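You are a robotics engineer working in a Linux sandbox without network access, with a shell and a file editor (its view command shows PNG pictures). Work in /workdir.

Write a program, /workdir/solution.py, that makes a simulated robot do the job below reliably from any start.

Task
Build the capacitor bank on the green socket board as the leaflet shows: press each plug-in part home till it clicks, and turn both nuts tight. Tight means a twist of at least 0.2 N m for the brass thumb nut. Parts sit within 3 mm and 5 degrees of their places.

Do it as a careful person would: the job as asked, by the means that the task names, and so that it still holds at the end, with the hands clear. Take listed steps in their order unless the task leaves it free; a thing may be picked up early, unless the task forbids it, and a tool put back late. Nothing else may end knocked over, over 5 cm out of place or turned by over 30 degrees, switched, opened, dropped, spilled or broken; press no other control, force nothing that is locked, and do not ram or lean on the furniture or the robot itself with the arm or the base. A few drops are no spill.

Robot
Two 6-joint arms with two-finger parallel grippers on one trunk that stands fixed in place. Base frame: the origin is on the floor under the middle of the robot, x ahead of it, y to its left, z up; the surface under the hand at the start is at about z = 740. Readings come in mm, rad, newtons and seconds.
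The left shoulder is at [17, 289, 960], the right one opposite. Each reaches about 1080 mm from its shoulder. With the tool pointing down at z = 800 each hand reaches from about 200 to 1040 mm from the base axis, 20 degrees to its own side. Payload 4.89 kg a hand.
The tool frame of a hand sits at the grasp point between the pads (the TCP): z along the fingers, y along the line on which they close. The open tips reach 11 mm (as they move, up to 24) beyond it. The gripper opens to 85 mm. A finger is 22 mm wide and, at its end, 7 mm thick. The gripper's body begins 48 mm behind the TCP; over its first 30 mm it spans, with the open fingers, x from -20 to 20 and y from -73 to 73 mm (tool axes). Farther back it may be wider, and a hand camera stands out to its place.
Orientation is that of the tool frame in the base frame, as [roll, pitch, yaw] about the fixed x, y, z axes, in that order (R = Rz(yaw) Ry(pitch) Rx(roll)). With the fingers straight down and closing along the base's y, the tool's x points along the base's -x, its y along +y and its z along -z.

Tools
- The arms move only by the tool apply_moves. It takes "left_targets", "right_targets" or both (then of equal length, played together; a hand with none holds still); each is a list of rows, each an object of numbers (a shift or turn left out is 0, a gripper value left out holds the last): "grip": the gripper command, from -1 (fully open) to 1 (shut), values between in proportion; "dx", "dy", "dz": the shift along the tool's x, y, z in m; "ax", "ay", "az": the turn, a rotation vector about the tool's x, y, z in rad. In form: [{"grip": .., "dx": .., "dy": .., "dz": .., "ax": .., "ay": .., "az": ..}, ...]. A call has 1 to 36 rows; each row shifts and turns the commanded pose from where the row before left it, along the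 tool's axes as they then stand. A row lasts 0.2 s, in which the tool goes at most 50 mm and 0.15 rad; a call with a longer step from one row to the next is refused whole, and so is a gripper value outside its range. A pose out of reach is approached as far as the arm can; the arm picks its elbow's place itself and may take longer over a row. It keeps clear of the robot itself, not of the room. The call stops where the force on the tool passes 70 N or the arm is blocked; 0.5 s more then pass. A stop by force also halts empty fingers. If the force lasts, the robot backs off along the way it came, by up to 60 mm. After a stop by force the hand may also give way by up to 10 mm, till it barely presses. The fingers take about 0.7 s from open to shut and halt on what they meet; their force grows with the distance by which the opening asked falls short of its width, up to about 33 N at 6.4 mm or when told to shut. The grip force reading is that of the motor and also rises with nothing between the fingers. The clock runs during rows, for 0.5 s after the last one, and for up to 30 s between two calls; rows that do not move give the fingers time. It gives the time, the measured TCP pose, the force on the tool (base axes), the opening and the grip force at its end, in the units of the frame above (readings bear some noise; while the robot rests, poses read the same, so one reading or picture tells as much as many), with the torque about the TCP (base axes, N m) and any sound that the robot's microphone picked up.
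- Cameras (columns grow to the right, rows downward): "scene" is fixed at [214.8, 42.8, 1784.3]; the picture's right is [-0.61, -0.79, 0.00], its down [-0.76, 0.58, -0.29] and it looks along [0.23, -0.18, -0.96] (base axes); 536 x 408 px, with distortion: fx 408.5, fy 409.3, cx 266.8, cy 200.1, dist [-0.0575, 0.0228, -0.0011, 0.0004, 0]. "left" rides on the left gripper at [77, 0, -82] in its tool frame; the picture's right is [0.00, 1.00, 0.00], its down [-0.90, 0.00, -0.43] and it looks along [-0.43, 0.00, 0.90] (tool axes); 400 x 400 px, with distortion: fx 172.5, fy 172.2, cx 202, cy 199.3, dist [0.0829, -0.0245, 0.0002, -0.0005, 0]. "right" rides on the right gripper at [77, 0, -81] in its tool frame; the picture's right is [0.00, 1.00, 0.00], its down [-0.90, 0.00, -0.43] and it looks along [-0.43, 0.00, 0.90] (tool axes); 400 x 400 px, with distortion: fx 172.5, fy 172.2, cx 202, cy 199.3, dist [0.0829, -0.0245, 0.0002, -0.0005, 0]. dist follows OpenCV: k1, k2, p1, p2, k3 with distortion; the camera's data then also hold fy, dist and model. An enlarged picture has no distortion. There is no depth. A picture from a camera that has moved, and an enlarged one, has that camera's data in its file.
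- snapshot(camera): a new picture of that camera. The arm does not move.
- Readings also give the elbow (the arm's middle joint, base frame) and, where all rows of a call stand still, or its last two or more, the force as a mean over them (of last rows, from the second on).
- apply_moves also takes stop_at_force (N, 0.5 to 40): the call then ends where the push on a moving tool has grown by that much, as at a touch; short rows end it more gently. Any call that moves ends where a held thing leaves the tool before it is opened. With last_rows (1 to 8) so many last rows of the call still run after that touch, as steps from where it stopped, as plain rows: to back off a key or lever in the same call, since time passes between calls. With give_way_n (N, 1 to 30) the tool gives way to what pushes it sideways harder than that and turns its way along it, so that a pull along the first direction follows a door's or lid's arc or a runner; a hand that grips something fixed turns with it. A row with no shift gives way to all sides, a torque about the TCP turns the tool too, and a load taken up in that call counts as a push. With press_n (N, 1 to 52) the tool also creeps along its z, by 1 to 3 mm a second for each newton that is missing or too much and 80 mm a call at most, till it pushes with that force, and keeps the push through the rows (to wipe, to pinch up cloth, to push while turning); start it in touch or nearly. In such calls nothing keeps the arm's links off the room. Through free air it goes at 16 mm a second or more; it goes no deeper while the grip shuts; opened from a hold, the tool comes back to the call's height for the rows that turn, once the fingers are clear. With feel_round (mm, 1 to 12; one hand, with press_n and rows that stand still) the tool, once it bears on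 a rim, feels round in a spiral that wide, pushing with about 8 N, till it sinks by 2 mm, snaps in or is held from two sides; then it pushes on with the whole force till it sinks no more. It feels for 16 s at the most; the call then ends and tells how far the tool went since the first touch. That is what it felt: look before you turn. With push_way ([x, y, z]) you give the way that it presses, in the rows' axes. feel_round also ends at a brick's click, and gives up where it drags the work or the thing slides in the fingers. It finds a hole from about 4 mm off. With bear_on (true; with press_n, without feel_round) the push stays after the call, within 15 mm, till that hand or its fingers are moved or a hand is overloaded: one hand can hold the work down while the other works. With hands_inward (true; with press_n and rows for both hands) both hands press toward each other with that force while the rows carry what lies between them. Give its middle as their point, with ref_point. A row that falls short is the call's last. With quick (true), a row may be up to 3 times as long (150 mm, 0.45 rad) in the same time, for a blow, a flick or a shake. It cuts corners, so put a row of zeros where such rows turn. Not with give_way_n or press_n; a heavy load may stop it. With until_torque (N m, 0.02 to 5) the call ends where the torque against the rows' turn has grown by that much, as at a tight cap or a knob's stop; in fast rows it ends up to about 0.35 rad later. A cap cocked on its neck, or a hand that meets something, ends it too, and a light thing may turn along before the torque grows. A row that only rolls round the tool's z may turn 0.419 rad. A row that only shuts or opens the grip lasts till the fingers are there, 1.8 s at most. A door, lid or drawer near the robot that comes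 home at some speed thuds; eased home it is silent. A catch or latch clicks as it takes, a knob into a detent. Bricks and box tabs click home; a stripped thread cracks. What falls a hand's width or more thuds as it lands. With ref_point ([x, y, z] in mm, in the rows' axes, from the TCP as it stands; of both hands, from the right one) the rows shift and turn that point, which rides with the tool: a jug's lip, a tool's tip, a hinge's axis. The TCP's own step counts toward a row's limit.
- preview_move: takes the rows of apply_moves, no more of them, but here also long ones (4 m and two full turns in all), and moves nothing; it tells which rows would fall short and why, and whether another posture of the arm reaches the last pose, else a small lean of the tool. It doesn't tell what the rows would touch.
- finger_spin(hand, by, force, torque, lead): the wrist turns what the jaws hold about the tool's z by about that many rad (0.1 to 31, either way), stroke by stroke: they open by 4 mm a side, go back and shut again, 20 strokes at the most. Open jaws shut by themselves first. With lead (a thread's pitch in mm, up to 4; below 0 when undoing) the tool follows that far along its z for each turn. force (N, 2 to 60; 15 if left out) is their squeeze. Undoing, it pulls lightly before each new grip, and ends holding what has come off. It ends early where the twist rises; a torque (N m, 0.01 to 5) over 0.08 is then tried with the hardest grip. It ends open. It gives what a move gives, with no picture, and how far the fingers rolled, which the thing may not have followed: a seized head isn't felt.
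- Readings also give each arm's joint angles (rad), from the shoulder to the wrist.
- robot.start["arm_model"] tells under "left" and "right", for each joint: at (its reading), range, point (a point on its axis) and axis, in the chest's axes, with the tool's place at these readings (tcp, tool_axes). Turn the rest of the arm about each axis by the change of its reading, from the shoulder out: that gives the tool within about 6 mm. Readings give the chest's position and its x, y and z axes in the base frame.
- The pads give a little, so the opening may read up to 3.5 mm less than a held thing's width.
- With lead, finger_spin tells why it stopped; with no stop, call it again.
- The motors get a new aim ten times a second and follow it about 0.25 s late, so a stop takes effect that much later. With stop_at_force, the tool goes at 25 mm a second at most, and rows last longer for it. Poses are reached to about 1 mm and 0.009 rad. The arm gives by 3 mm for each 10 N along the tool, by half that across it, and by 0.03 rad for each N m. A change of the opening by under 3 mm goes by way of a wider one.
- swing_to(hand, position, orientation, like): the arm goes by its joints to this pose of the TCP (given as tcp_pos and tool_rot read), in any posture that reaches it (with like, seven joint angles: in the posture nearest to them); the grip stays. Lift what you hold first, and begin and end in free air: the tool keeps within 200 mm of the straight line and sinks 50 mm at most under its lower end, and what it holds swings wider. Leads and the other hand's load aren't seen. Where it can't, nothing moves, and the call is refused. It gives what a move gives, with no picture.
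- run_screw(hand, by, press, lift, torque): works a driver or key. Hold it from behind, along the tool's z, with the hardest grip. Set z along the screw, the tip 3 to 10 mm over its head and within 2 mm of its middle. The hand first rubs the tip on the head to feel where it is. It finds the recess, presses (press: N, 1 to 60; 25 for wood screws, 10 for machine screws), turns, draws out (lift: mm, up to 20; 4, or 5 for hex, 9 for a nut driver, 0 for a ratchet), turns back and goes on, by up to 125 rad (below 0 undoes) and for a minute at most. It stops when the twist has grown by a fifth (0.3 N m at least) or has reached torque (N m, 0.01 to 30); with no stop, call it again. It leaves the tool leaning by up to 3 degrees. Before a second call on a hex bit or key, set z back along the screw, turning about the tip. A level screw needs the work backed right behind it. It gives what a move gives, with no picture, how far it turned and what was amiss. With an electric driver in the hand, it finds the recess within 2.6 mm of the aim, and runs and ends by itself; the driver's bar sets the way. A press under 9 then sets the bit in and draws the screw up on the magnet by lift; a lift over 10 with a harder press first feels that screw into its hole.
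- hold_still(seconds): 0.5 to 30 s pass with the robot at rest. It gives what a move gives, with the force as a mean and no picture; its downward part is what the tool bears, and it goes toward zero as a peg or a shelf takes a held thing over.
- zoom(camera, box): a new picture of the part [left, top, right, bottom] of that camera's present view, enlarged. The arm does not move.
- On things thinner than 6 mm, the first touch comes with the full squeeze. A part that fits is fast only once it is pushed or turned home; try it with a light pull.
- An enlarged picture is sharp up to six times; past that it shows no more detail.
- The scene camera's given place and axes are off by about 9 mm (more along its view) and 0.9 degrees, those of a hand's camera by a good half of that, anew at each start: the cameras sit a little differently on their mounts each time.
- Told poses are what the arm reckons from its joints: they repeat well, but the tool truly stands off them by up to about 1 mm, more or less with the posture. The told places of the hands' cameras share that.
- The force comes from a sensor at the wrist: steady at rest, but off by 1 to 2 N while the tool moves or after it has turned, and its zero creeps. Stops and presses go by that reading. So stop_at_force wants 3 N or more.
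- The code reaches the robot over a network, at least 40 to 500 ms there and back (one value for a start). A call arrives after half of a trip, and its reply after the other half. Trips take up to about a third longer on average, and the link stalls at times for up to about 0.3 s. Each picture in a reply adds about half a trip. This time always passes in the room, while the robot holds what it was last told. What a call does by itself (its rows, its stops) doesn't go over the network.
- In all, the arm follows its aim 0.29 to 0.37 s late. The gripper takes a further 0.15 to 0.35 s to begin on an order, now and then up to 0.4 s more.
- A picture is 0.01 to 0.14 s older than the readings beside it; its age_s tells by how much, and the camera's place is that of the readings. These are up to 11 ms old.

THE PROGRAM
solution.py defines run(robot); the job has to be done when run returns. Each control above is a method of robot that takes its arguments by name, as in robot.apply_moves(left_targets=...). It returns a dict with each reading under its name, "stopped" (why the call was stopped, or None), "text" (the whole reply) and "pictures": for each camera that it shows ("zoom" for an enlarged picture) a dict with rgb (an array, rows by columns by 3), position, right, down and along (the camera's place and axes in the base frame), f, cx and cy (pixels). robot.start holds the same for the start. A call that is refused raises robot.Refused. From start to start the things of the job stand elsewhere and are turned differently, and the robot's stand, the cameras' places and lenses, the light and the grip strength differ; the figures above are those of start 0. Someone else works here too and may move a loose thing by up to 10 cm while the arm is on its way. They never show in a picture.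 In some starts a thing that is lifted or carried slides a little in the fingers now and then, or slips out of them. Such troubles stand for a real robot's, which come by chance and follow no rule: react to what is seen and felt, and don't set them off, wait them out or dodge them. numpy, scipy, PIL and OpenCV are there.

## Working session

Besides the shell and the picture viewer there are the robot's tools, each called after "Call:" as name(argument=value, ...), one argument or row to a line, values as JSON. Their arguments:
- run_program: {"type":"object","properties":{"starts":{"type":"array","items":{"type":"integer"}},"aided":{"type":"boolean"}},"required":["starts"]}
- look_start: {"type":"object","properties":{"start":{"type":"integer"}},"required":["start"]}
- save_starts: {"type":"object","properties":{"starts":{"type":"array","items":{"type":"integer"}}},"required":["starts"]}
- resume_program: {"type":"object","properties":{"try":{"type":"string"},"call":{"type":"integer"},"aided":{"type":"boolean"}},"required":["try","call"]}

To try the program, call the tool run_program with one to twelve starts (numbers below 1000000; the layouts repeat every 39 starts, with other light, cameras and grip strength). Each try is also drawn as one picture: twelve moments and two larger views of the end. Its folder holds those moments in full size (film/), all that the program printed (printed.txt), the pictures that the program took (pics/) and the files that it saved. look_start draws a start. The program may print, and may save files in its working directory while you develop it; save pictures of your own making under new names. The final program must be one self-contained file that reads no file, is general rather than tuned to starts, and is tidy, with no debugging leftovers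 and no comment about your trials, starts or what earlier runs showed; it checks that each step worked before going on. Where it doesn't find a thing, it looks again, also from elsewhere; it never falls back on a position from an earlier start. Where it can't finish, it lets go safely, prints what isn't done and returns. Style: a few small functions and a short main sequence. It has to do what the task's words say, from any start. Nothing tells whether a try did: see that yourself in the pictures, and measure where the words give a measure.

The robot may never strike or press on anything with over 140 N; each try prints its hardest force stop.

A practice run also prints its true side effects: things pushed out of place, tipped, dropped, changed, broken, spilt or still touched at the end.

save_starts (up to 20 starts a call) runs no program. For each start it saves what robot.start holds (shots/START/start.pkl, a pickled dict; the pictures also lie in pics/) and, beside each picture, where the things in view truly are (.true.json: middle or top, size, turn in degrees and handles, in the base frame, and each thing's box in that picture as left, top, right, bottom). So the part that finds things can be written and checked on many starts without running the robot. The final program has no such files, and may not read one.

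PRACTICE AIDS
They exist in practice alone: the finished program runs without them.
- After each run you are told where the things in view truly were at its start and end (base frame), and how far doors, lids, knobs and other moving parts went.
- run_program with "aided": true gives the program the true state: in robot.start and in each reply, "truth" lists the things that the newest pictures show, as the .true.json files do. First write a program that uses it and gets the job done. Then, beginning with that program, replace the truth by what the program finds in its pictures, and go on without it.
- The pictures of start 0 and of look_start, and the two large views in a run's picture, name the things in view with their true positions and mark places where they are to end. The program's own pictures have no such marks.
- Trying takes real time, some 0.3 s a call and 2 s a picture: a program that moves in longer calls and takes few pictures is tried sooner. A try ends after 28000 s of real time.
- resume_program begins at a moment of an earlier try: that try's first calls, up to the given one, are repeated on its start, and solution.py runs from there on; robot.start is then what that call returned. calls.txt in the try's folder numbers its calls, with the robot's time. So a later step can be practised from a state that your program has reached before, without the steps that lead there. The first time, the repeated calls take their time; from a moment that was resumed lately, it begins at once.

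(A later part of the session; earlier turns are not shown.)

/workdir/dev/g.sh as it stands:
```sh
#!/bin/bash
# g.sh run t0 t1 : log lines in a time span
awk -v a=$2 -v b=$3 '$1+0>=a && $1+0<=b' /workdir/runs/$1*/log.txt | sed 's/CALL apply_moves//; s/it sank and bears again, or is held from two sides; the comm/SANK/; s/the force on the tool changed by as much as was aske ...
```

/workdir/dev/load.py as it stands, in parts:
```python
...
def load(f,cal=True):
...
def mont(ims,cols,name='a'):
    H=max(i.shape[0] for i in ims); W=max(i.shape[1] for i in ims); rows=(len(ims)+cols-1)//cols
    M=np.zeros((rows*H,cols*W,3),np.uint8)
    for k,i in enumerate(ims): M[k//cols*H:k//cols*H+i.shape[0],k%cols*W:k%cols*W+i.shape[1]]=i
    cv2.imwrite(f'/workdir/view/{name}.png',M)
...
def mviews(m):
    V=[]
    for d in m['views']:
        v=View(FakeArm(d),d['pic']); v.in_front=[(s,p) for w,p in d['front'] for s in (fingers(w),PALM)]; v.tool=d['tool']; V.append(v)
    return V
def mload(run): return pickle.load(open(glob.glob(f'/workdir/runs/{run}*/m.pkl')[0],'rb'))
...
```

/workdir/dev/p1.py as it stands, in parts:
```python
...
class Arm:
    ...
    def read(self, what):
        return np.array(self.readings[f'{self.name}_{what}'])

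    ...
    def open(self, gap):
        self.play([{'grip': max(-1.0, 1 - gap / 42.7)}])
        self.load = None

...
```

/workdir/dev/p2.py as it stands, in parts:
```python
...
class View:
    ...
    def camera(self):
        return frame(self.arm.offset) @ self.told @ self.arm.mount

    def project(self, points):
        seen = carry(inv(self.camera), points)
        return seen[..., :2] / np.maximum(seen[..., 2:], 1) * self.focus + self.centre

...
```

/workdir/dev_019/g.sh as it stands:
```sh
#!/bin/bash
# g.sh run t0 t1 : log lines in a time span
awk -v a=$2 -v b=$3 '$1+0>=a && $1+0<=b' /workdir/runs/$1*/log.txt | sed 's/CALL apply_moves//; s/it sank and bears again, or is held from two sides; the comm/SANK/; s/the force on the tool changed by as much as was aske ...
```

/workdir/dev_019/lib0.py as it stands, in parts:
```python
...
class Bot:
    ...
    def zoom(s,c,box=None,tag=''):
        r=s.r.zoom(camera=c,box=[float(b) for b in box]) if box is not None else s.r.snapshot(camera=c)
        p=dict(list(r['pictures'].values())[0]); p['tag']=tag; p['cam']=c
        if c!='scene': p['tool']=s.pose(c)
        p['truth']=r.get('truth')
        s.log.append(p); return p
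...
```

View /workdir/runs/022_start11/film.png

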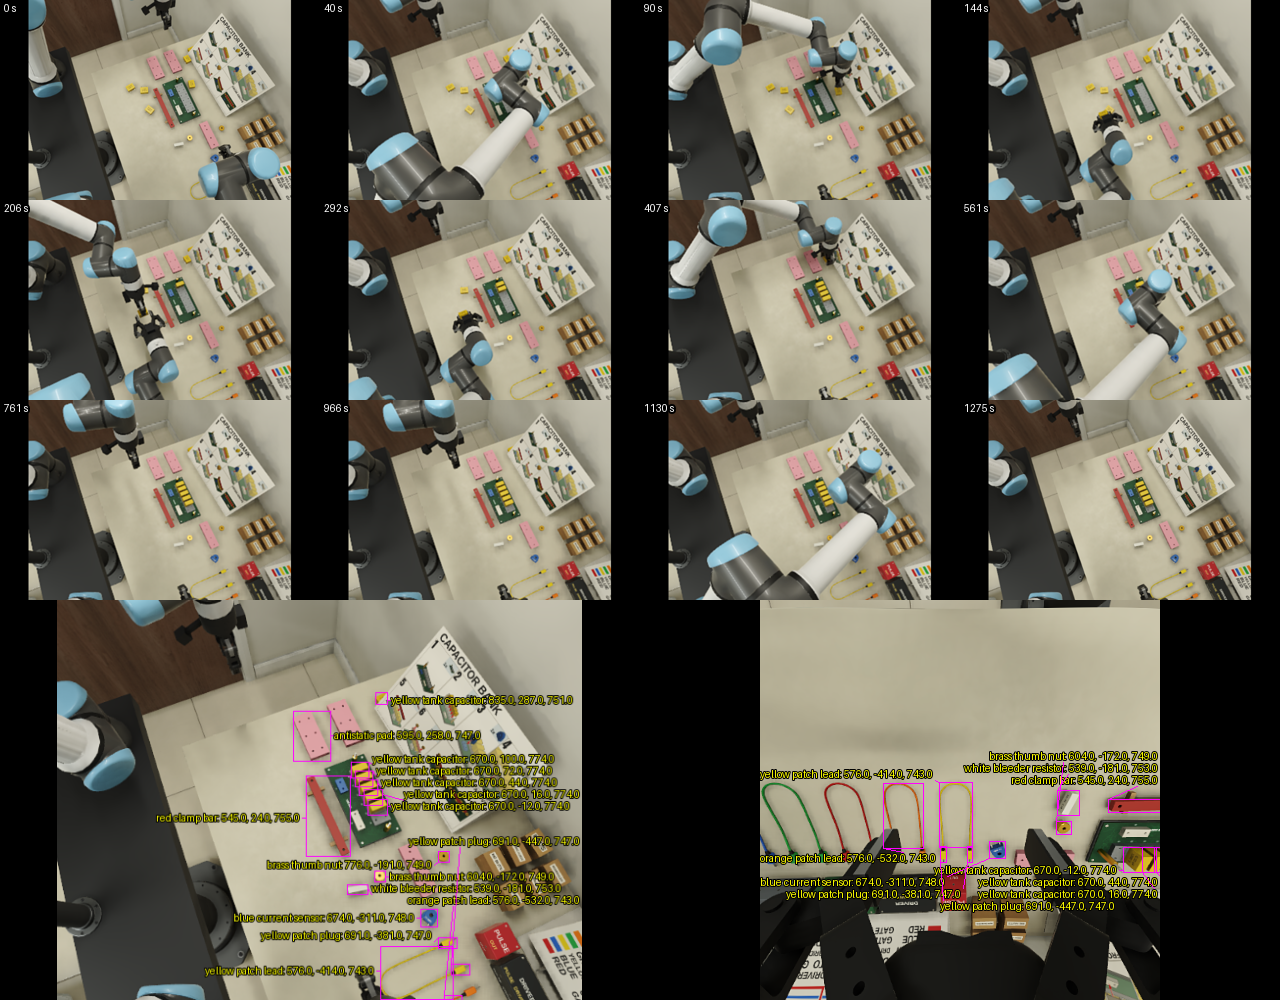

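```bash
cd /workdir; cat dev/s.py; cat > /tmp/t.py <<'EOF'
exec(open('/workdir/dev/load.py').read())
M=mload('022_start11')
I=[m for m in M if m['tag']=='inspect' and m['t'] in (387,467,519) or m['tag']=='inspect' and abs(m['t']-387)<1 or m['tag']=='inspect' and abs(m['t']-467)<1 or m['tag']=='inspect' and abs(m['t']-519)<1]
ims=[]
for m in I:
    for v in mviews(m):
        ims.append(cv2.resize(v.rgb.clip(0,255).astype(np.uint8)[:,:,::-1],(500,500)))
        print(m['t'],v.camera[:3,3])
    tr=m['truth']; tr=tr['things'] if isinstance(tr,dict) else tr
    print([ (t['name'],t['centre'],t.get('tilt'),t.get('yaw'),t.get('size')) for t in tr][:12])
mont(ims,3)
print([m['leaflet'] for m in M if m['tag']=='survey'][0])
EOF
python /tmp/t.py
```

```text
# usage: s.py run cols size t1 t2 ... : overlays of kept fits at those times
exec(open('/workdir/dev/load.py').read())
cols=int(sys.argv[1]); sc=float(sys.argv[2]); ims=[]
for a in sys.argv[3:]:
    if '_' in a: M=mload(a); continue
    m=min(M,key=lambda m:abs(m['t']-float(a)))
    for v in mviews(m):
        im=overlay(v,[(KK[m['kind']],m['pose'])],scale=2); im=cv2.resize(im,None,fx=sc/2,fy=sc/2,interpolation=cv2.INTER_AREA)
        ims.append(cv2.putText(im,'%s %.0f'%(m['tag'],m['t']),(3,14),0,.5,(0,0,255),1))
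mont(ims,cols)
386.9 [831.07 276.71 986.83]
386.9 [775.87 402.18 978.28]
[('red clamp bar', [545.0, 24.0, 755.0], 0, -89.0, [228.0, 22.0, 10.0]), ('yellow tank capacitor', [670.0, 44.0, 774.0], 0, 90.0, [20.0, 42.0, 40.0]), ('yellow tank capacitor', [670.0, 72.0, 774.0], 0, -90.0, [20.0, 42.0, 40.0]), ('yellow tank capacitor', [670.0, 16.0, 774.0], 0, -90.0, [20.0, 42.0, 40.0]), ('yellow tank capacitor', [779.0, 237.0, 750.0], 90, -93.0, [20.0, 42.0, 40.0]), ('yellow tank capacitor', [835.0, 287.0, 751.0], 82, -86.0, [20.0, 42.0, 40.0]), ('yellow tank capacitor', [670.0, 100.0, 774.0], 0, -90.0, [20.0, 42.0, 40.0]), ('blue current sensor', [674.0, -311.0, 748.0], 90, 114.0, [34.0, 16.0, 42.0]), ('white bleeder resistor', [539.0, -181.0, 753.0], 0, 169.0, [48.0, 14.0, 27.0]), ('brass thumb nut', [776.0, -191.0, 749.0], 0, 43.0, [26.0, 26.0, 18.0]), ('brass thumb nut', [604.0, -172.0, 749.0], 0, 117.0, [26.0, 26.0, 18.0]), ('antistatic pad', [702.0, 258.0, 747.0], 0, -90.0, [140.0, 56.0, 15.0])]
467.0 [829.42 276.8  986.68]
467.0 [775.65 402.55 977.25]
[('red clamp bar', [545.0, 24.0, 755.0], 0, -89.0, [228.0, 22.0, 10.0]), ('yellow tank capacitor', [670.0, 44.0, 774.0], 0, 90.0, [20.0, 42.0, 40.0]), ('yellow tank capacitor', [670.0, 72.0, 774.0], 0, -90.0, [20.0, 42.0, 40.0]), ('yellow tank capacitor', [670.0, 16.0, 774.0], 0, -90.0, [20.0, 42.0, 40.0]), ('yellow tank capacitor', [670.0, -12.0, 774.0], 0, 90.0, [20.0, 42.0, 40.0]), ('yellow tank capacitor', [835.0, 287.0, 751.0], 82, -86.0, [20.0, 42.0, 40.0]), ('yellow tank capacitor', [670.0, 100.0, 774.0], 0, -90.0, [20.0, 42.0, 40.0]), ('blue current sensor', [674.0, -311.0, 748.0], 90, 114.0, [34.0, 16.0, 42.0]), ('white bleeder resistor', [539.0, -181.0, 753.0], 0, 169.0, [48.0, 14.0, 27.0]), ('brass thumb nut', [776.0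, -191.0, 749.0], 0, 43.0, [26.0, 26.0, 18.0]), ('brass thumb nut', [604.0, -172.0, 749.0], 0, 117.0, [26.0, 26.0, 18.0]), ('antistatic pad', [702.0, 258.0, 747.0], 0, -90.0, [140.0, 56.0, 15.0])]
519.2 [835.31 272.74 986.85]
519.2 [780.56 399.92 977.14]
[('red clamp bar', [545.0, 24.0, 755.0], 0, -89.0, [228.0, 22.0, 10.0]), ('yellow tank capacitor', [670.0, 44.0, 774.0], 0, 90.0, [20.0, 42.0, 40.0]), ('yellow tank capacitor', [670.0, 72.0, 774.0], 0, -90.0, [20.0, 42.0, 40.0]), ('yellow tank capacitor', [670.0, 16.0, 774.0], 0, -90.0, [20.0, 42.0, 40.0]), ('yellow tank capacitor', [670.0, -12.0, 774.0], 0, 90.0, [20.0, 42.0, 40.0]), ('yellow tank capacitor', [835.0, 287.0, 751.0], 82, -86.0, [20.0, 42.0, 40.0]), ('yellow tank capacitor', [670.0, 100.0, 774.0], 0, -90.0, [20.0, 42.0, 40.0]), ('blue current sensor', [674.0, -311.0, 748.0], 90, 114.0, [34.0, 16.0, 42.0]), ('white bleeder resistor', [539.0, -181.0, 753.0], 0, 169.0, [48.0, 14.0, 27.0]), ('brass thumb nut', [776.0, -191.0, 749.0], 0, 43.0, [26.0, 26.0, 18.0]), ('brass thumb nut', [604.0, -172.0, 749.0], 0, 117.0, [26.0, 26.0, 18.0]), ('antistatic pad', [702.0, 258.0, 747.0], 0, -90.0, [140.0, 56.0, 15.0])]
[[  1.    -0.06   0.   814.04]
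 [  0.06   1.     0.    63.65]
 [  0.     0.     1.   740.  ]
 [  0.     0.     0.     1.  ]]
```

View /workdir/view/a.png

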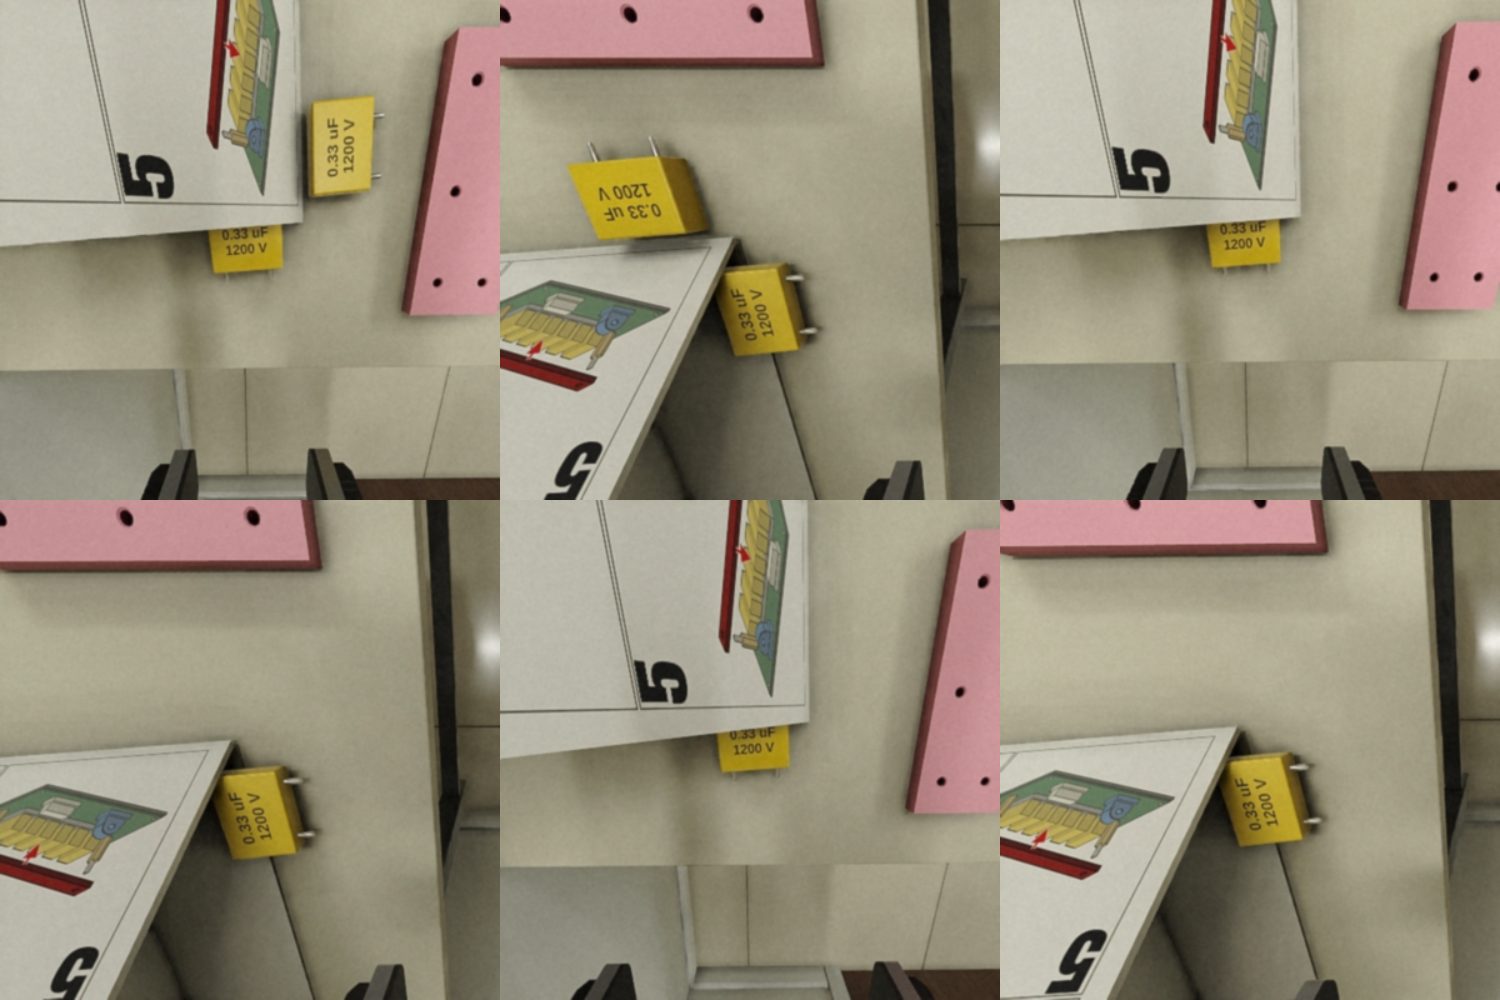

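```bash
cd /workdir; cat > /tmp/t.py <<'EOF'
exec(open('/workdir/dev/load.py').read())
ims=[]
for run in ('022_start53','022_start4','022_start19'):
    M=mload(run)
    S=[m for m in M if m['tag']=='survey']
    for m in S[:2]:
        V=mviews(m); v=V[3]
        im=cv2.resize(v.rgb.clip(0,255).astype(np.uint8)[:,:,::-1],None,fx=1.6,fy=1.6,interpolation=cv2.INTER_CUBIC)
        b=m['pose'][:3,3]
        for x in range(0,501,100):
            for y in range(-800,-199,100):
                u=v.project(np.array([b[0]+x,b[1]+y,740]))*1.6
                cv2.circle(im,tuple(u.round().astype(int)),2,(255,0,255),-1); 
                if x==200: cv2.putText(im,str(y),tuple(u.round().astype(int)),0,.4,(255,0,0),1)
                if y==-400: cv2.putText(im,str(x),tuple(u.round().astype(int)+[0,12]),0,.4,(0,0,255),1)
        ims.append(im); print(run,v.camera[:3,3]-b)
mont(ims[:4],2)
EOF
python /tmp/t.py; grep -n "" runs/022_start53/calls.txt | sed -n 436,462p | cut -c1-160
```

```text
022_start53 [  95.37 -191.98  392.61]
022_start53 [ 111.93 -270.77  399.37]
022_start4 [  86.44 -141.57  398.93]
022_start19 [  86.54 -345.3   406.75]
436:436 930.9 s apply_moves
437:437 931.0 s zoom
438:438 932.6 s apply_moves
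439:439 934.7 s apply_moves
440:440 934.8 s zoom
441:441 936.6 s apply_moves
442:442 936.7 s zoom
443:443 938.7 s apply_moves
444:444 938.9 s zoom
445:445 940.5 s apply_moves
446:446 940.6 s zoom
447:447 944.5 s apply_moves
448:448 944.6 s zoom
449:449 947.8 s apply_moves
450:450 947.9 s zoom
451:451 951.7 s apply_moves
452:452 953.8 s apply_moves
453:453 954.0 s zoom
454:454 955.6 s apply_moves
455:455 955.7 s zoom
456:456 958.5 s apply_moves
457:457 958.6 s zoom
458:458 960.2 s apply_moves
459:459 960.3 s zoom
460:460 963.3 s apply_moves
461:461 964.8 s apply_moves
462:462 967.6 s apply_moves
```

View /workdir/view/a.png

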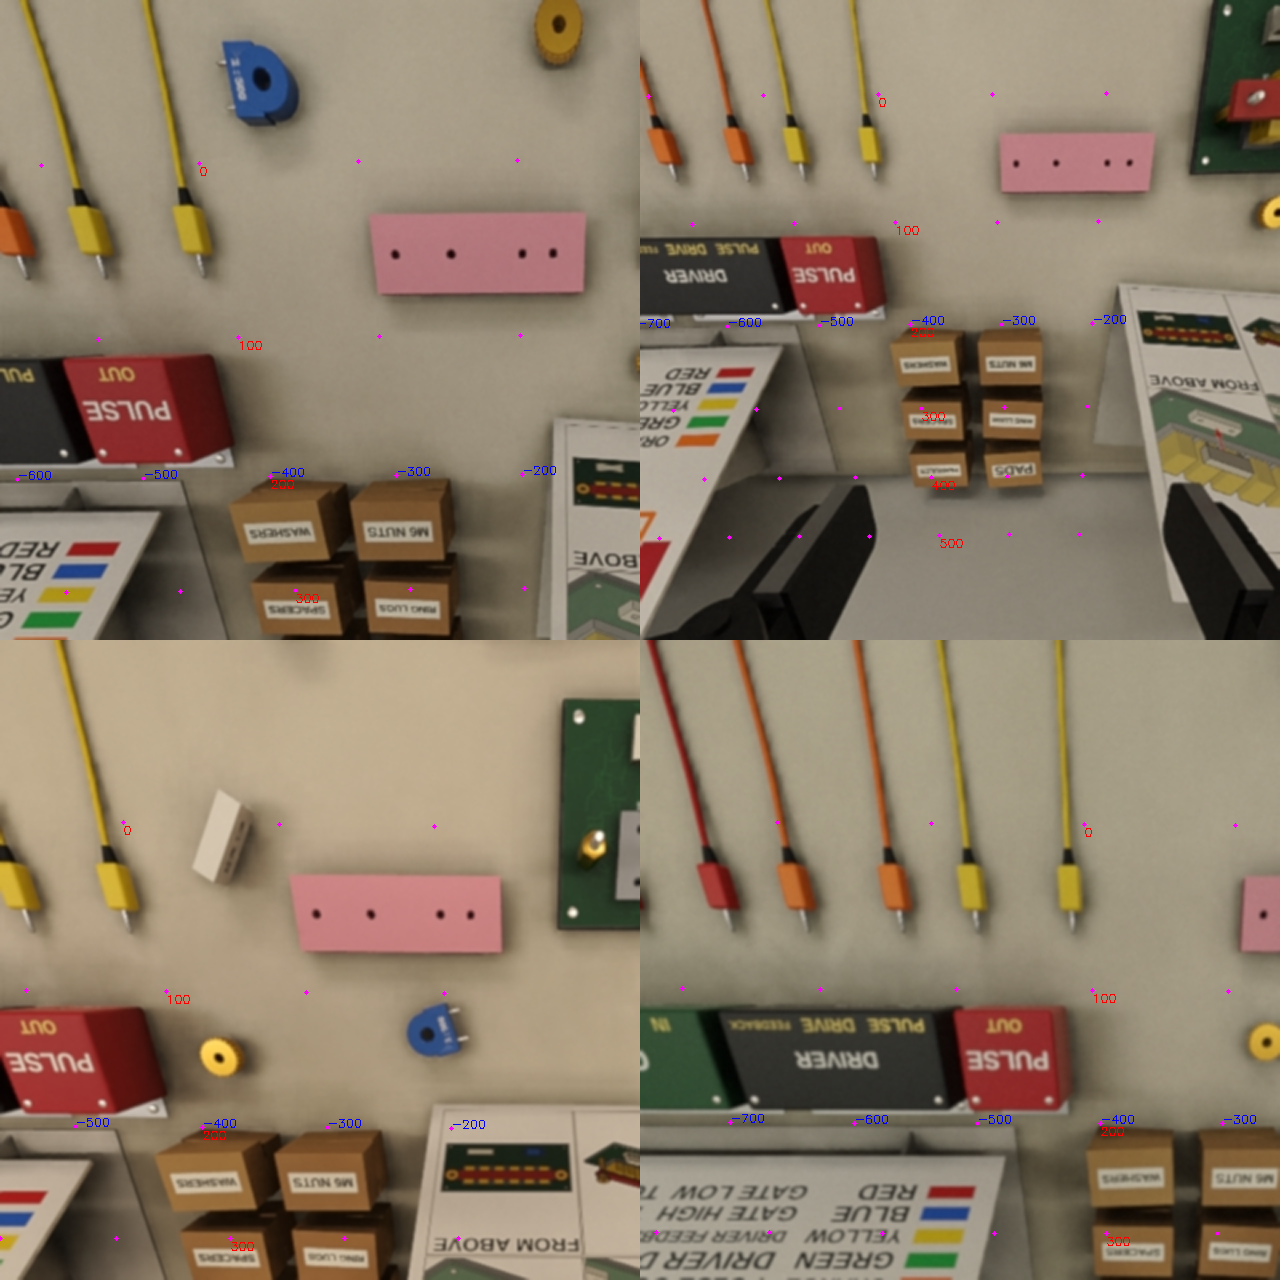

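```bash
cd /workdir; cat > /tmp/t.py <<'EOF'
import pickle,glob,json,numpy as np,collections,re
seen={}
for f in sorted(glob.glob('/workdir/shots/*/**/*.true.json',recursive=True)):
    st=int(f.split('/')[3]); d=json.load(open(f)); T=d['things'] if isinstance(d,dict) else d
    b=[t for t in T if 'socket board' in t['name']]
    if not b or st%39 in seen: continue
    bc=np.array(b[0].get('centre',b[0].get('middle')))
    out=[]
    for t in T:
        c=np.array(t.get('centre',t.get('middle')))-[bc[0],bc[1],740]
        if any(k in t['name'] for k in('capacitor','sensor','resistor','nut')) and (c[0]>128 and c[1]<290 or t.get('tilt',0) not in (0,90,180)): out.append((t['name'].split()[-1][:3],*c.astype(int).tolist(),t.get('tilt'),int(t.get('yaw'))))
    seen[st%39]=out
for k in sorted(seen): print(k,seen[k])
EOF
python /tmp/t.py; for r in runs/02[02]_*; do grep -m1 STOCK $r/log.txt | awk -v r=$r '{print r,$0}' | sed 's/\[(.*//' ; done
```

```text
1 [('nut', 182, -172, 9, 0, -73), ('nut', 162, -240, 9, 0, 77)]
3 [('cap', 143, 258, 10, 90, -69), ('nut', 135, -231, 9, 0, -151)]
8 []
10 [('cap', 171, 242, 10, 90, -79)]
12 []
13 [('res', 208, -219, 13, 0, -180)]
15 [('cap', 196, 270, 10, 90, 34), ('cap', 153, 231, 15, 43, -126), ('nut', 157, -302, 9, 0, 63)]
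16 []
17 [('cap', 142, 202, 10, 90, 171), ('cap', 23, 309, 14, 61, -87)]
21 [('cap', 187, 279, 10, 90, -167), ('nut', 144, -353, 9, 0, 7)]
22 [('cap', 137, 247, 10, 90, -52)]
23 [('cap', 4, 268, 14, 62, 176), ('cap', 135, 241, 10, 90, -56)]
25 [('cap', 210, 266, 10, 90, 168)]
28 []
30 [('cap', 130, 172, 15, 59, 5), ('cap', -77, 99, 14, 61, -180)]
31 [('cap', 187, 241, 10, 90, 154), ('cap', 136, 57, 10, 90, -6)]
34 []
35 [('cap', 14, 177, 14, 61, -172), ('cap', 149, 13, 10, 90, -164)]
37 []
runs/020_start102    62 #36 STOCK board [699.9  29.4 762. ] leaflet [850.9  30.4] 
runs/020_start40    65 #36 STOCK board [599.6 -19.7 762.1] leaflet [765.6  60.3] 
runs/020_start45    52 #37 STOCK board [649.6  29.7 761.3] leaflet [818.6   4.7] 
runs/020_start51    52 #36 STOCK board [649.3 -70.2 762.1] leaflet [809.3 -39.2] 
runs/020_start53    53 #36 STOCK board [649.6 -69.9 762. ] leaflet [820.6 -36.9] 
runs/020_start54    67 #36 STOCK board [650.   29.7 762.3] leaflet [807.   -0.3] 
runs/020_start75    54 #36 STOCK board [649.9 -20.1 761.3] leaflet [800.9 -38.1] 
runs/020_start78    58 #36 STOCK board [ 650.1 -119.7  762.6] leaflet [ 757.1 -123.7] 
runs/022_start11    51 #36 STOCK board [650.   30.6 761.5] leaflet [814.   63.6] 
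runs/022_start16    56 #36 STOCK board [599.8 -20.1 761.8] leaflet [767.8   3.9] 
runs/022_start19    52 #36 STOCK board [649.9  80.  761.3] leaflet [788.9  70. ] 
runs/022_start2    53 #36 STOCK board [599.7  30.3 762.7] leaflet [759.7  26.3] 
runs/022_start20    65 #36 STOCK board [649.6  30.3 761.9] leaflet [819.6  24.3] 
runs/022_start21    59 #36 STOCK board [600.   29.7 761.8] leaflet [764.   38.7] 
runs/022_start22    59 #36 STOCK board [599.8 -20.  762. ] leaflet [769.8   2. ] 
runs/022_start3    52 #36 STOCK board [699.3 -20.1 761.4] leaflet [878.3  28.9] 
runs/022_start4    61 #36 STOCK board [ 650.  -120.1  762.3] leaflet [ 830.  -123.1] 
runs/022_start53    53 #36 STOCK board [649.7 -69.9 762. ] leaflet [819.7 -36.9] 
runs/022_start79    64 #36 STOCK board [599.7 -20.  762.1] leaflet [766.7  60. ] 
runs/022_start9    66 #36 STOCK board [649.9  29.8 762.6] leaflet [818.9  12.8] 
```

```bash
cd /workdir; for s in 16 9; do echo == $s; dev/g.sh 022_start$s 0 3000 230 | grep -A22 "PICK thumb" | grep -v " plate\|inspect\|  [lr] {'stop_at\|pick_up ag"| head -40; done
```

```text
== 16
  724 #396 PICK thumb nut [ 377.6 -278.6  749.3] sc 0.97 r w26 lean0.0 u-0.0 d3.0 a100 tilt 0 play 7 c4.6 -> direct
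  739 #405  measure r 1 w26 lean0.0 u0.1 d3.0 a100 moved [ 0.1 -0.   0. ] -0.0 ag 0.99 gap 25.5 err [-0.4  0.2  0.5] tilt 0.1/0
  742 #407  measure r 1 w26 lean0.0 u0.1 d2.9 a100 moved [ 0.1 -0.   0. ] -0.0 ag 0.99 gap 25.5 err [-0.5  0.1  0.3] tilt 0.2/0
  752 #410    r {'press_n': 9, 'feel_round': 3} stop: SANK heard: None tcp [617.8, 82.1, 840.0] F [0.4, 1.5, 0.9] gap 25.2 [' since the first touch: [-0.2, -0.1, -0.4]']
  752 #410  set_in True at [0.2 0.4 5.6]
  818 #411   CALL finger_spin r {'by': 31, 'lead': 1, 'torque': 0.3} stop: None heard: None tcp [618.4, 82.0, 837.7] F [-0.4, -1.1, 0.9] gap 38.5 ['fingers rolled: 17.802']
  882 #412   CALL finger_spin r {'by': 31, 'lead': 1, 'torque': 0.3} stop: None heard: None tcp [617.7, 81.7, 835.4] F [0.1, -0.6, 0.5] gap 38.5 ['fingers rolled: 15.708']
  959 #413   CALL finger_spin r {'by': 31, 'lead': 1, 'torque': 0.3} stop: None heard: None tcp [617.6, 82.2, 834.9] F [-0.2, 0.1, 0.4] gap 38.5 ['fingers rolled: 11.275']
 1021 #414   CALL finger_spin r {'by': 31, 'lead': 1, 'torque': 0.3} stop: None heard: None tcp [617.7, 82.5, 834.1] F [-0.1, -0.8, 0.4] gap 38.8 ['fingers rolled: 14.835']
 1091 #415   CALL finger_spin r {'by': 31, 'lead': 1, 'torque': 0.3} stop: None heard: None tcp [617.6, 82.6, 831.6] F [-0.1, -0.8, 0.8] gap 39.2 ['fingers rolled: 11.502']
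 1164 #416   CALL finger_spin r {'by': 31, 'lead': 1, 'torque': 0.3} stop: None heard: None tcp [617.2, 82.4, 829.4] F [0.3, -0.7, 0.2] gap 38.5 ['fingers rolled: 16.93']
 1226 #417   CALL finger_spin r {'by': 31, 'lead': 1, 'torque': 0.3} stop: None heard: None tcp [616.8, 82.6, 829.8] F [-0.3, 0.7, 0.5] gap 38.0 ['fingers rolled: 8.412']
 1226 #417 TROUBLE in tighten the thumb nut does not get tight gaps [25, 38]
 1238 #425  occupant [ 0.8 -0.3  1.3]
 1283 #430   CALL finger_spin l {'by': 31, 'lead': 1, 'torque': 0.3} stop: the twist at the wrist rose to the torque asked for heard: None tcp [617.4, 82.4, 831.9] F [1.5, -1.4, 0.3] gap 38.5 ['fingers rolled: 3.665']
 1327 #431   CALL finger_spin l {'by': 31, 'lead': 1, 'torque': 0.3} stop: the twist at the wrist rose to the torque asked for heard: None tcp [616.8, 83.1, 830.6] F [4.0, -3.3, 0.5] gap 38.5 ['fingers rolled: 4.049']
 1327 #431  done tighten
 1332 #435   let_go ag 0.96 moved [0.5 0.2 0.5] 0.2 err [-0.4 -0.   0.2] tilt 0.2/0
 1332 #435  done make_fast
 1343 #443 PICK thumb nut [ 578.2 -248.   748.5] sc 0.98 r w26 lean0.0 u0.0 d3.0 a100 tilt 0 play 7 c4.6 -> direct
 1360 #453  measure r 1 w26 lean0.0 u-0.0 d3.0 a100 moved [-0. -0. -0.] -0.0 ag 1.00 gap 26.0 err [-0.   0.  -1.1] tilt 0.2/0
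 1364 #456  measure r 1 w26 lean0.0 u0.0 d3.0 a100 moved [ 0. -0. -0.] -0.0 ag 1.00 gap 26.0 err [-0.3  0.1 -1.2] tilt 0.2/0
 1377 #458    r {'press_n': 9, 'feel_round': 3} stop: SANK heard: None tcp [618.8, -121.2, 837.0] F [-0.8, -1.5, 0.5] gap 25.2 [' since the first touch: [-0.4, 0.2, -2.8]']
 1377 #458  set_in True at [ 0.3 -0.1  2.7]
 1443 #459   CALL finger_spin r {'by': 31, 'lead': 1, 'torque': 0.3} stop: None heard: None tcp [618.5, -121.8, 835.4] F [1.0, -0.9, -0.7] gap 38.5 ['fingers rolled: 17.977']
 1508 #460   CALL finger_spin r {'by': 31, 'lead': 1, 'torque': 0.3} stop: None heard: None tcp [619.1, -121.7, 833.5] F [0.2, -1.0, -0.9] gap 38.5 ['fingers rolled: 15.708']
 1574 #461   CALL finger_spin r {'by': 31, 'lead': 1, 'torque': 0.3} stop: None heard: None tcp [618.9, -121.5, 830.9] F [0.1, -0.8, -0.1] gap 38.5 ['fingers rolled: 11.851']
 1641 #462   CALL finger_spin r {'by': 31, 'lead': 1, 'torque': 0.3} stop: None heard: None tcp [618.9, -121.5, 829.3] F [0.0, -0.8, -0.8] gap 38.8 ['fingers rolled: 13.282']
 1709 #463   CALL finger_spin r {'by': 31, 'lead': 1, 'torque': 0.3} stop: the twist at the wrist rose to the torque asked for heard: None tcp [618.6, -121.9, 829.4] F [-0.4, -0.5, -0.3] gap 38.5 ['fingers rolled: 9.948']
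 1770 #464   CALL finger_spin r {'by': 31, 'lead': 1, 'torque': 0.3} stop: None heard: None tcp [617.1, -123.4, 829.4] F [0.5, -0.8, -0.6] gap 38.5 ['fingers rolled: 15.184']
 1843 #465   CALL finger_spin r {'by': 31, 'lead': 1, 'torque': 0.3} stop: the twist at the wrist rose to the torque asked for heard: None tcp [617.2, -122.0, 829.0] F [0.8, -1.1, -0.5] gap 38.5 ['fingers rolled: 12.078']
 1843 #465  done tighten
 1847 #468   let_go ag 0.87 moved [-0.7  0.2  0.9] 0.3 err [1.2 1.  0.6] tilt 0.3/0
 1851 #469 END real 3236 rss 524
== 9
  916 #423 PICK thumb nut [ 596.2 -140.5  747.4] sc 0.98 r w26 lean0.0 u0.0 d3.0 a100 tilt 0 play 7 c4.6 -> direct
  936 #433  measure r 1 w26 lean0.0 u-0.1 d3.1 a100 moved [-0.1  0.  -0.1] 0.0 ag 0.93 gap 25.4 err [ 0.8 -0.5 -0.8] tilt 0.2/1
  940 #436  measure r 1 w26 lean0.0 u-0.2 d3.1 a100 moved [-0.1  0.  -0.1] 0.0 ag 1.00 gap 25.4 err [ 0.8 -0.5 -1.1] tilt 0.3/0
  952 #439    r {'press_n': 9, 'feel_round': 3} stop: SANK heard: None tcp [669.6, 131.8, 839.9] F [0.3, 0.0, 1.5] gap 25.4 [' since the first touch: [-0.1, 0.0, -0.4]']
  952 #439  set_in True at [0.4 0.1 4.5]
 1017 #440   CALL finger_spin r {'by': 31, 'lead': 1, 'torque': 0.3} stop: None heard: None tcp [669.4, 131.9, 837.3] F [-1.8, 4.7, -1.9] gap 38.2 ['fingers rolled: 17.802']
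 1080 #441   CALL finger_spin r {'by': 31, 'lead': 1, 'torque': 0.3} stop: None heard: None tcp [669.6, 132.1, 833.8] F [-1.9, 4.7, -2.2] gap 38.2 ['fingers rolled: 15.708']
 1165 #442   CALL finger_spin r {'by': 31, 'lead': 1, 'torque': 0.3} stop: None heard: None tcp [669.5, 132.5, 832.2] F [1.9, -2.7, 0.6] gap 38.2 ['fingers rolled: 10.018']
 1227 #443   CALL finger_spin r {'by': 31, 'lead': 1, 'torque': 0.3} stop: None heard: None tcp [670.1, 132.0, 830.8] F [0.2, -0.1, -0.2] gap 38.2 ['fingers rolled: 7.295']
 1304 #444   CALL finger_spin r {'by': 31, 'lead': 1, 'torque': 0.3} stop: None heard: None tcp [668.8, 132.7, 829.9] F [-1.1, 2.9, -1.7] gap 38.2 ['fingers rolled: 10.402']
 1317 #445   CALL finger_spin r {'by': 31, 'lead': 1, 'torque': 0.3} stop: the twist at the wrist rose to the torque asked for heard: None tcp [668.8, 132.7, 829.8] F [-1.1, 3.0, -1.7] gap 38.2 ['fingers rolled: 0.0']
 1370 #446   CALL finger_spin r {'by': 31, 'lead': 1, 'torque': 0.3} stop: the twist at the wrist rose to the torque asked for heard: None tcp [668.4, 132.6, 830.3] F [2.6, -4.8, 1.9] gap 38.2 ['fingers rolled: 5.603']
 1370 #446  done tighten
 1374 #449   let_go ag 0.90 moved [-0.1 -0.1  0.9] 0.1 err [ 0.7 -0.3  1.5] tilt 0.1/0
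 1392 #457 PICK thumb nut [783.2  94.6 749.5] sc 0.98 l w26 lean0.0 u0.0 d3.0 a100 tilt 0 play 7 c4.6 -> direct
 1411 #467  measure l 1 w26 lean0.0 u0.0 d3.0 a100 moved [ 0. -0.  0.] -0.0 ag 0.98 gap 25.7 err [ 0.2 -0.5 -0.5] tilt 0.3/0
 1416 #470  measure l 1 w26 lean0.0 u0.0 d3.0 a100 moved [ 0. -0. -0.] -0.0 ag 0.99 gap 25.7 err [ 0.2  0.4 -0.5] tilt 0.1/1
 1429 #473    l {'press_n': 9, 'feel_round': 3} stop: SANK heard: None tcp [670.7, -72.2, 839.8] F [-0.1, -0.6, 0.3] gap 25.4 [' since the first touch: [0.4, -0.1, -0.9]']
 1429 #473  set_in True at [ 0.7 -0.3  4.7]
 1495 #474   CALL finger_spin l {'by': 31, 'lead': 1, 'torque': 0.3} stop: None heard: None tcp [668.9, -72.5, 835.9] F [-1.1, -6.4, 6.2] gap 38.2 ['fingers rolled: 18.85']
 1559 #475   CALL finger_spin l {'by': 31, 'lead': 1, 'torque': 0.3} stop: None heard: None tcp [669.5, -72.4, 834.2] F [-0.4, -6.5, 6.3] gap 38.2 ['fingers rolled: 15.708']
 1586 #476   CALL finger_spin l {'by': 31, 'lead': 1, 'torque': 0.3} stop: it turns too hard, or the strokes slip, at about 0.23 N m heard: None tcp [669.8, -72.0, 833.1] F [-0.3, -6.2, 5.7] gap 38.6 ['fingers rolled: 2.443']
 1609 #477   CALL finger_spin l {'by': 31, 'lead': 1, 'torque': 0.3} stop: the twist at the wrist rose to the torque asked for heard: None tcp [669.8, -72.3, 832.8] F [0.4, 1.4, -1.1] gap 39.4 ['fingers rolled: 0.279']
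 1647 #478   CALL finger_spin l {'by': 31, 'lead': 1, 'torque': 0.3} stop: the twist at the wrist rose to the torque asked for heard: None tcp [669.1, -72.3, 831.7] F [-0.3, -2.5, 2.5] gap 38.2 ['fingers rolled: 4.119']
 1647 #478  done tighten
 1651 #481   let_go ag 0.85 moved [-0.5 -0.1 -0.5] 0.2 err [ 0.5 -0.3  0.1] tilt 0.2/0
 1655 #482 END real 2466 rss 524
```

```bash
cd /workdir; cat > solution.py <<'EOF'
import numpy as np
def run(robot):
    H='right'
    def nut():
        r=robot.zoom(camera=H,box=[100,150,300,350]); tr=r['truth']; tr=tr['things'] if isinstance(tr,dict) else tr
        return [(t['centre'],t['yaw']) for t in tr if 'nut' in t['name'] and t['centre'][2]>790]+[(t['centre'][:2],t['yaw']) for t in tr if 'board' in t['name']]
    def show(tag,r): print(tag,'t %.0f'%r['t'],r['stopped'],r.get('heard'),'z',r[H+'_tcp_pos'][2],'yaw %.2f'%r[H+'_tool_rot'][2],'F',r[H+'_force'],'M',r[H+'_moment'],'gap',r[H+'_grip_width'],r[H+'_gripper_force'],[l for l in r['text'].split('\n') if 'rolled' in l],nut())
    def mv(rows,**k): return robot.apply_moves(**{H+'_targets':rows},**k)
    for i in range(4):
        r=robot.finger_spin(hand=H,by=31,lead=1,torque=0.08); show('spin',r)
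        if r['stopped']: break
    print(r['text'][:900])
    for k in range(3):
        show('open',robot.hold_still(seconds=0.5))
        show('shut',mv([{'grip':1.0}]))
        for i in range(6):
            show(' az',mv([{'az':0.05}]*3+[{'dx':0.0}]*2))
        show('open',mv([{'grip':0.1}]))
        mv([{'az':-0.3}]*3)
    show('shut',mv([{'grip':1.0}]))
    show('until',mv([{'az':0.05}]*20,until_torque=0.24))
    show('still',robot.hold_still(seconds=0.5))
    show('open',mv([{'grip':0.1}]))
    for tq in (0.22,0.25,0.3):
        show('spin %.2f'%tq,robot.finger_spin(hand=H,by=3,lead=0.01,torque=tq,force=60))
EOF
sed -n 408,412p runs/022_start16/calls.txt
```

```text
408 743.9 s apply_moves
409 745.7 s apply_moves
410 751.9 s apply_moves
411 818.2 s finger_spin
412 882.3 s finger_spin
```

Call:
resume_program(
  try="022_start16",
  call=410,
  aided=true,
)

```text
start 16: the program ran to its end; ended at 1042 s after 77 calls; force stops 0; side effects: none; picture: runs/023_start16/film.png
truly, at the start (base frame, mm): red clamp bar middle [462.0, -19.0, 755.0], turned -88.0 degrees; yellow tank capacitor middle [369.0, 183.0, 750.0], turned -36.0 degrees; yellow tank capacitor middle [428.0, 151.0, 750.0], turned -160.0 degrees; yellow tank capacitor middle [352.0, -33.0, 750.0], turned 122.0 degrees; yellow tank capacitor middle [699.0, 189.0, 750.0], turned -139.0 degrees; yellow tank capacitor middle [706.0, 65.0, 750.0], turned 39.0 degrees; yellow tank capacitor middle [813.0, 278.0, 750.0], turned 122.0 degrees; blue current sensor middle [715.0, -64.0, 748.0], turned -141.0 degrees; white bleeder resistor middle [334.0, -133.0, 753.0], turned -70.0 degrees; brass thumb nut middle [378.0, -279.0, 749.0], turned -8.0 degrees; brass thumb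 nut middle [578.0, -248.0, 749.0], turned -144.0 degrees; antistatic pad middle [652.0, -246.0, 747.0], turned -90.0 degrees; bar rest middle [462.0, -19.0, 745.0], turned -88.0 degrees; socket board middle [600.0, -20.0, 778.0], turned -90.0 degrees; yellow patch plug middle [640.0, -431.0, 747.0], turned -90.0 degrees; yellow patch lead middle [526.0, -464.0, 743.0]
truly, at the end (base frame, mm): red clamp bar middle [618.0, -21.0, 800.0], turned -90.0 degrees; yellow tank capacitor middle [619.0, -34.0, 775.0], turned 91.0 degrees; yellow tank capacitor middle [620.0, -62.0, 774.0], turned 91.0 degrees; yellow tank capacitor middle [618.0, 22.0, 774.0], turned -89.0 degrees; yellow tank capacitor middle [619.0, -90.0, 774.0], turned -89.0 degrees; yellow tank capacitor middle [619.0, -6.0, 774.0], turned 91.0 degrees; yellow tank capacitor middle [619.0, 50.0, 774.0], turned -89.0 degrees; blue current sensor middle [560.0, 32.0, 776.0], turned 91.0 degrees; white bleeder resistor middle [561.0, -72.0, 767.0], turned -89.0 degrees; brass thumb nut middle [618.0, 82.0, 814.0], turned -31.0 degrees; socket board middle [599.0, -20.0, 778.0], turned -89.0 degrees; antistatic pad middle [641.0, 190.0, 747.0], turned -93.0 degrees; antistatic pad middle [545.0, 208.0, 747.0], turned -90.0 degrees; bar rest middle [462.0, -19.0, 745.0], turned -88.0 degrees; leaflet middle [865.0, 3.0, 873.0], turned -91.0 degrees; antistatic pad middle [652.0, -246.0, 747.0], turned -90.0 degrees
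 [-1.5, 0.9, 1.0] M [-0.04, 0.02, 0.02] gap 26.0 24.3 [] [([618.0, 82.0, 814.0], -29.0), ([599.0, -20.0], -90.0)]
 az t 963 None None z 835.4 yaw -2.21 F [-1.1, 1.2, 1.3] M [-0.11, 0.02, 0.03] gap 25.5 24.3 [] [([618.0, 82.0, 814.0], -29.0), ([599.0, -20.0], -90.0)]
 az t 965 None None z 835.5 yaw -2.36 F [0.6, 1.0, 1.0] M [0.02, 0.12, 0.14] gap 25.2 23.2 [] [([618.0, 82.0, 814.0], -29.0), ([599.0, -20.0], -90.0)]
 az t 968 None None z 835.4 yaw -2.51 F [-0.1, -0.1, 0.7] M [-0.06, 0.05, 0.13] gap 26.0 24.1 [] [([618.0, 82.0, 814.0], -29.0), ([599.0, -20.0], -90.0)]
 az t 970 None None z 835.4 yaw -2.66 F [0.0, 0.1, 0.5] M [-0.02, -0.01, 0.04] gap 26.0 23.4 [] [([618.0, 82.0, 814.0], -30.0), ([599.0, -20.0], -90.0)]
 az t 972 None None z 835.3 yaw -2.81 F [-0.5, 0.1, 0.6] M [-0.06, -0.06, -0.05] gap 25.5 23.7 [] [([618.0, 82.0, 814.0], -30.0), ([599.0, -20.0], -90.0)]
 az t 974 None None z 835.3 yaw -2.96 F [-0.6, 0.1, 1.1] M [0.08, -0.09, 0.2] gap 25.5 24.0 [] [([618.0, 82.0, 814.0], -30.0), ([599.0, -20.0], -90.0)]
open t 976 None None z 835.4 yaw -2.96 F [0.0, -0.3, 0.1] M [0.09, 0.01, 0.0] gap 38.8 0.0 [] [([618.0, 82.0, 814.0], -30.0), ([599.0, -20.0], -90.0)]
shut t 979 None None z 835.7 yaw -2.06 F [-1.3, 0.7, 0.4] M [-0.06, 0.07, -0.05] gap 26.0 23.6 [] [([618.0, 82.0, 814.0], -30.0), ([599.0, -20.0], -89.0)]
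until t 982 stopped in row 9 (right hand): the torque grew by the amount asked; the commanded pose is now the measured one None z 835.7 yaw -2.40 F [0.6, 0.1, 0.4] M [0.12, -0.01, -0.06] gap 25.2 23.6 [] [([618.0, 82.0, 814.0], -30.0), ([599.0, -20.0], -89.0)]
still t 984 None None z 835.7 yaw -2.39 F [-0.6, -1.0, 0.6] M [-0.02, -0.13, 0.0] gap 25.2 23.6 [] [([618.0, 82.0, 814.0], -30.0), ([599.0, -20.0], -89.0)]
open t 985 None None z 835.7 yaw -2.39 F [-0.4, 0.1, 0.0] M [-0.02, -0.08, 0.01] gap 38.5 0.0 [] [([618.0, 82.0, 814.0], -30.0), ([599.0, -20.0], -89.0)]
spin 0.22 t 1006 None None z 835.6 yaw 3.00 F [-0.2, -0.4, 0.1] M [0.01, -0.12, 0.05] gap 38.8 0.0 ['fingers rolled: 3.002'] [([618.0, 82.0, 814.0], -31.0), ([599.0, -20.0], -89.0)]
spin 0.25 t 1020 the twist at the wrist rose to the torque asked for None z 835.6 yaw 2.81 F [-0.7, -1.2, 0.6] M [0.13, -0.19, 0.04] gap 39.5 0.1 ['fingers rolled: 0.14'] [([618.0, 82.0, 814.0], -31.0), ([599.0, -20.0], -89.0)]
spin 0.30 t 1041 None None z 835.4 yaw 1.91 F [0.0, -1.6, 0.2] M [0.17, -0.13, 0.07] gap 38.8 0.1 ['fingers rolled: 3.002'] [([618.0, 82.0, 814.0], -31.0), ([599.0, -20.0], -89.0)]
```

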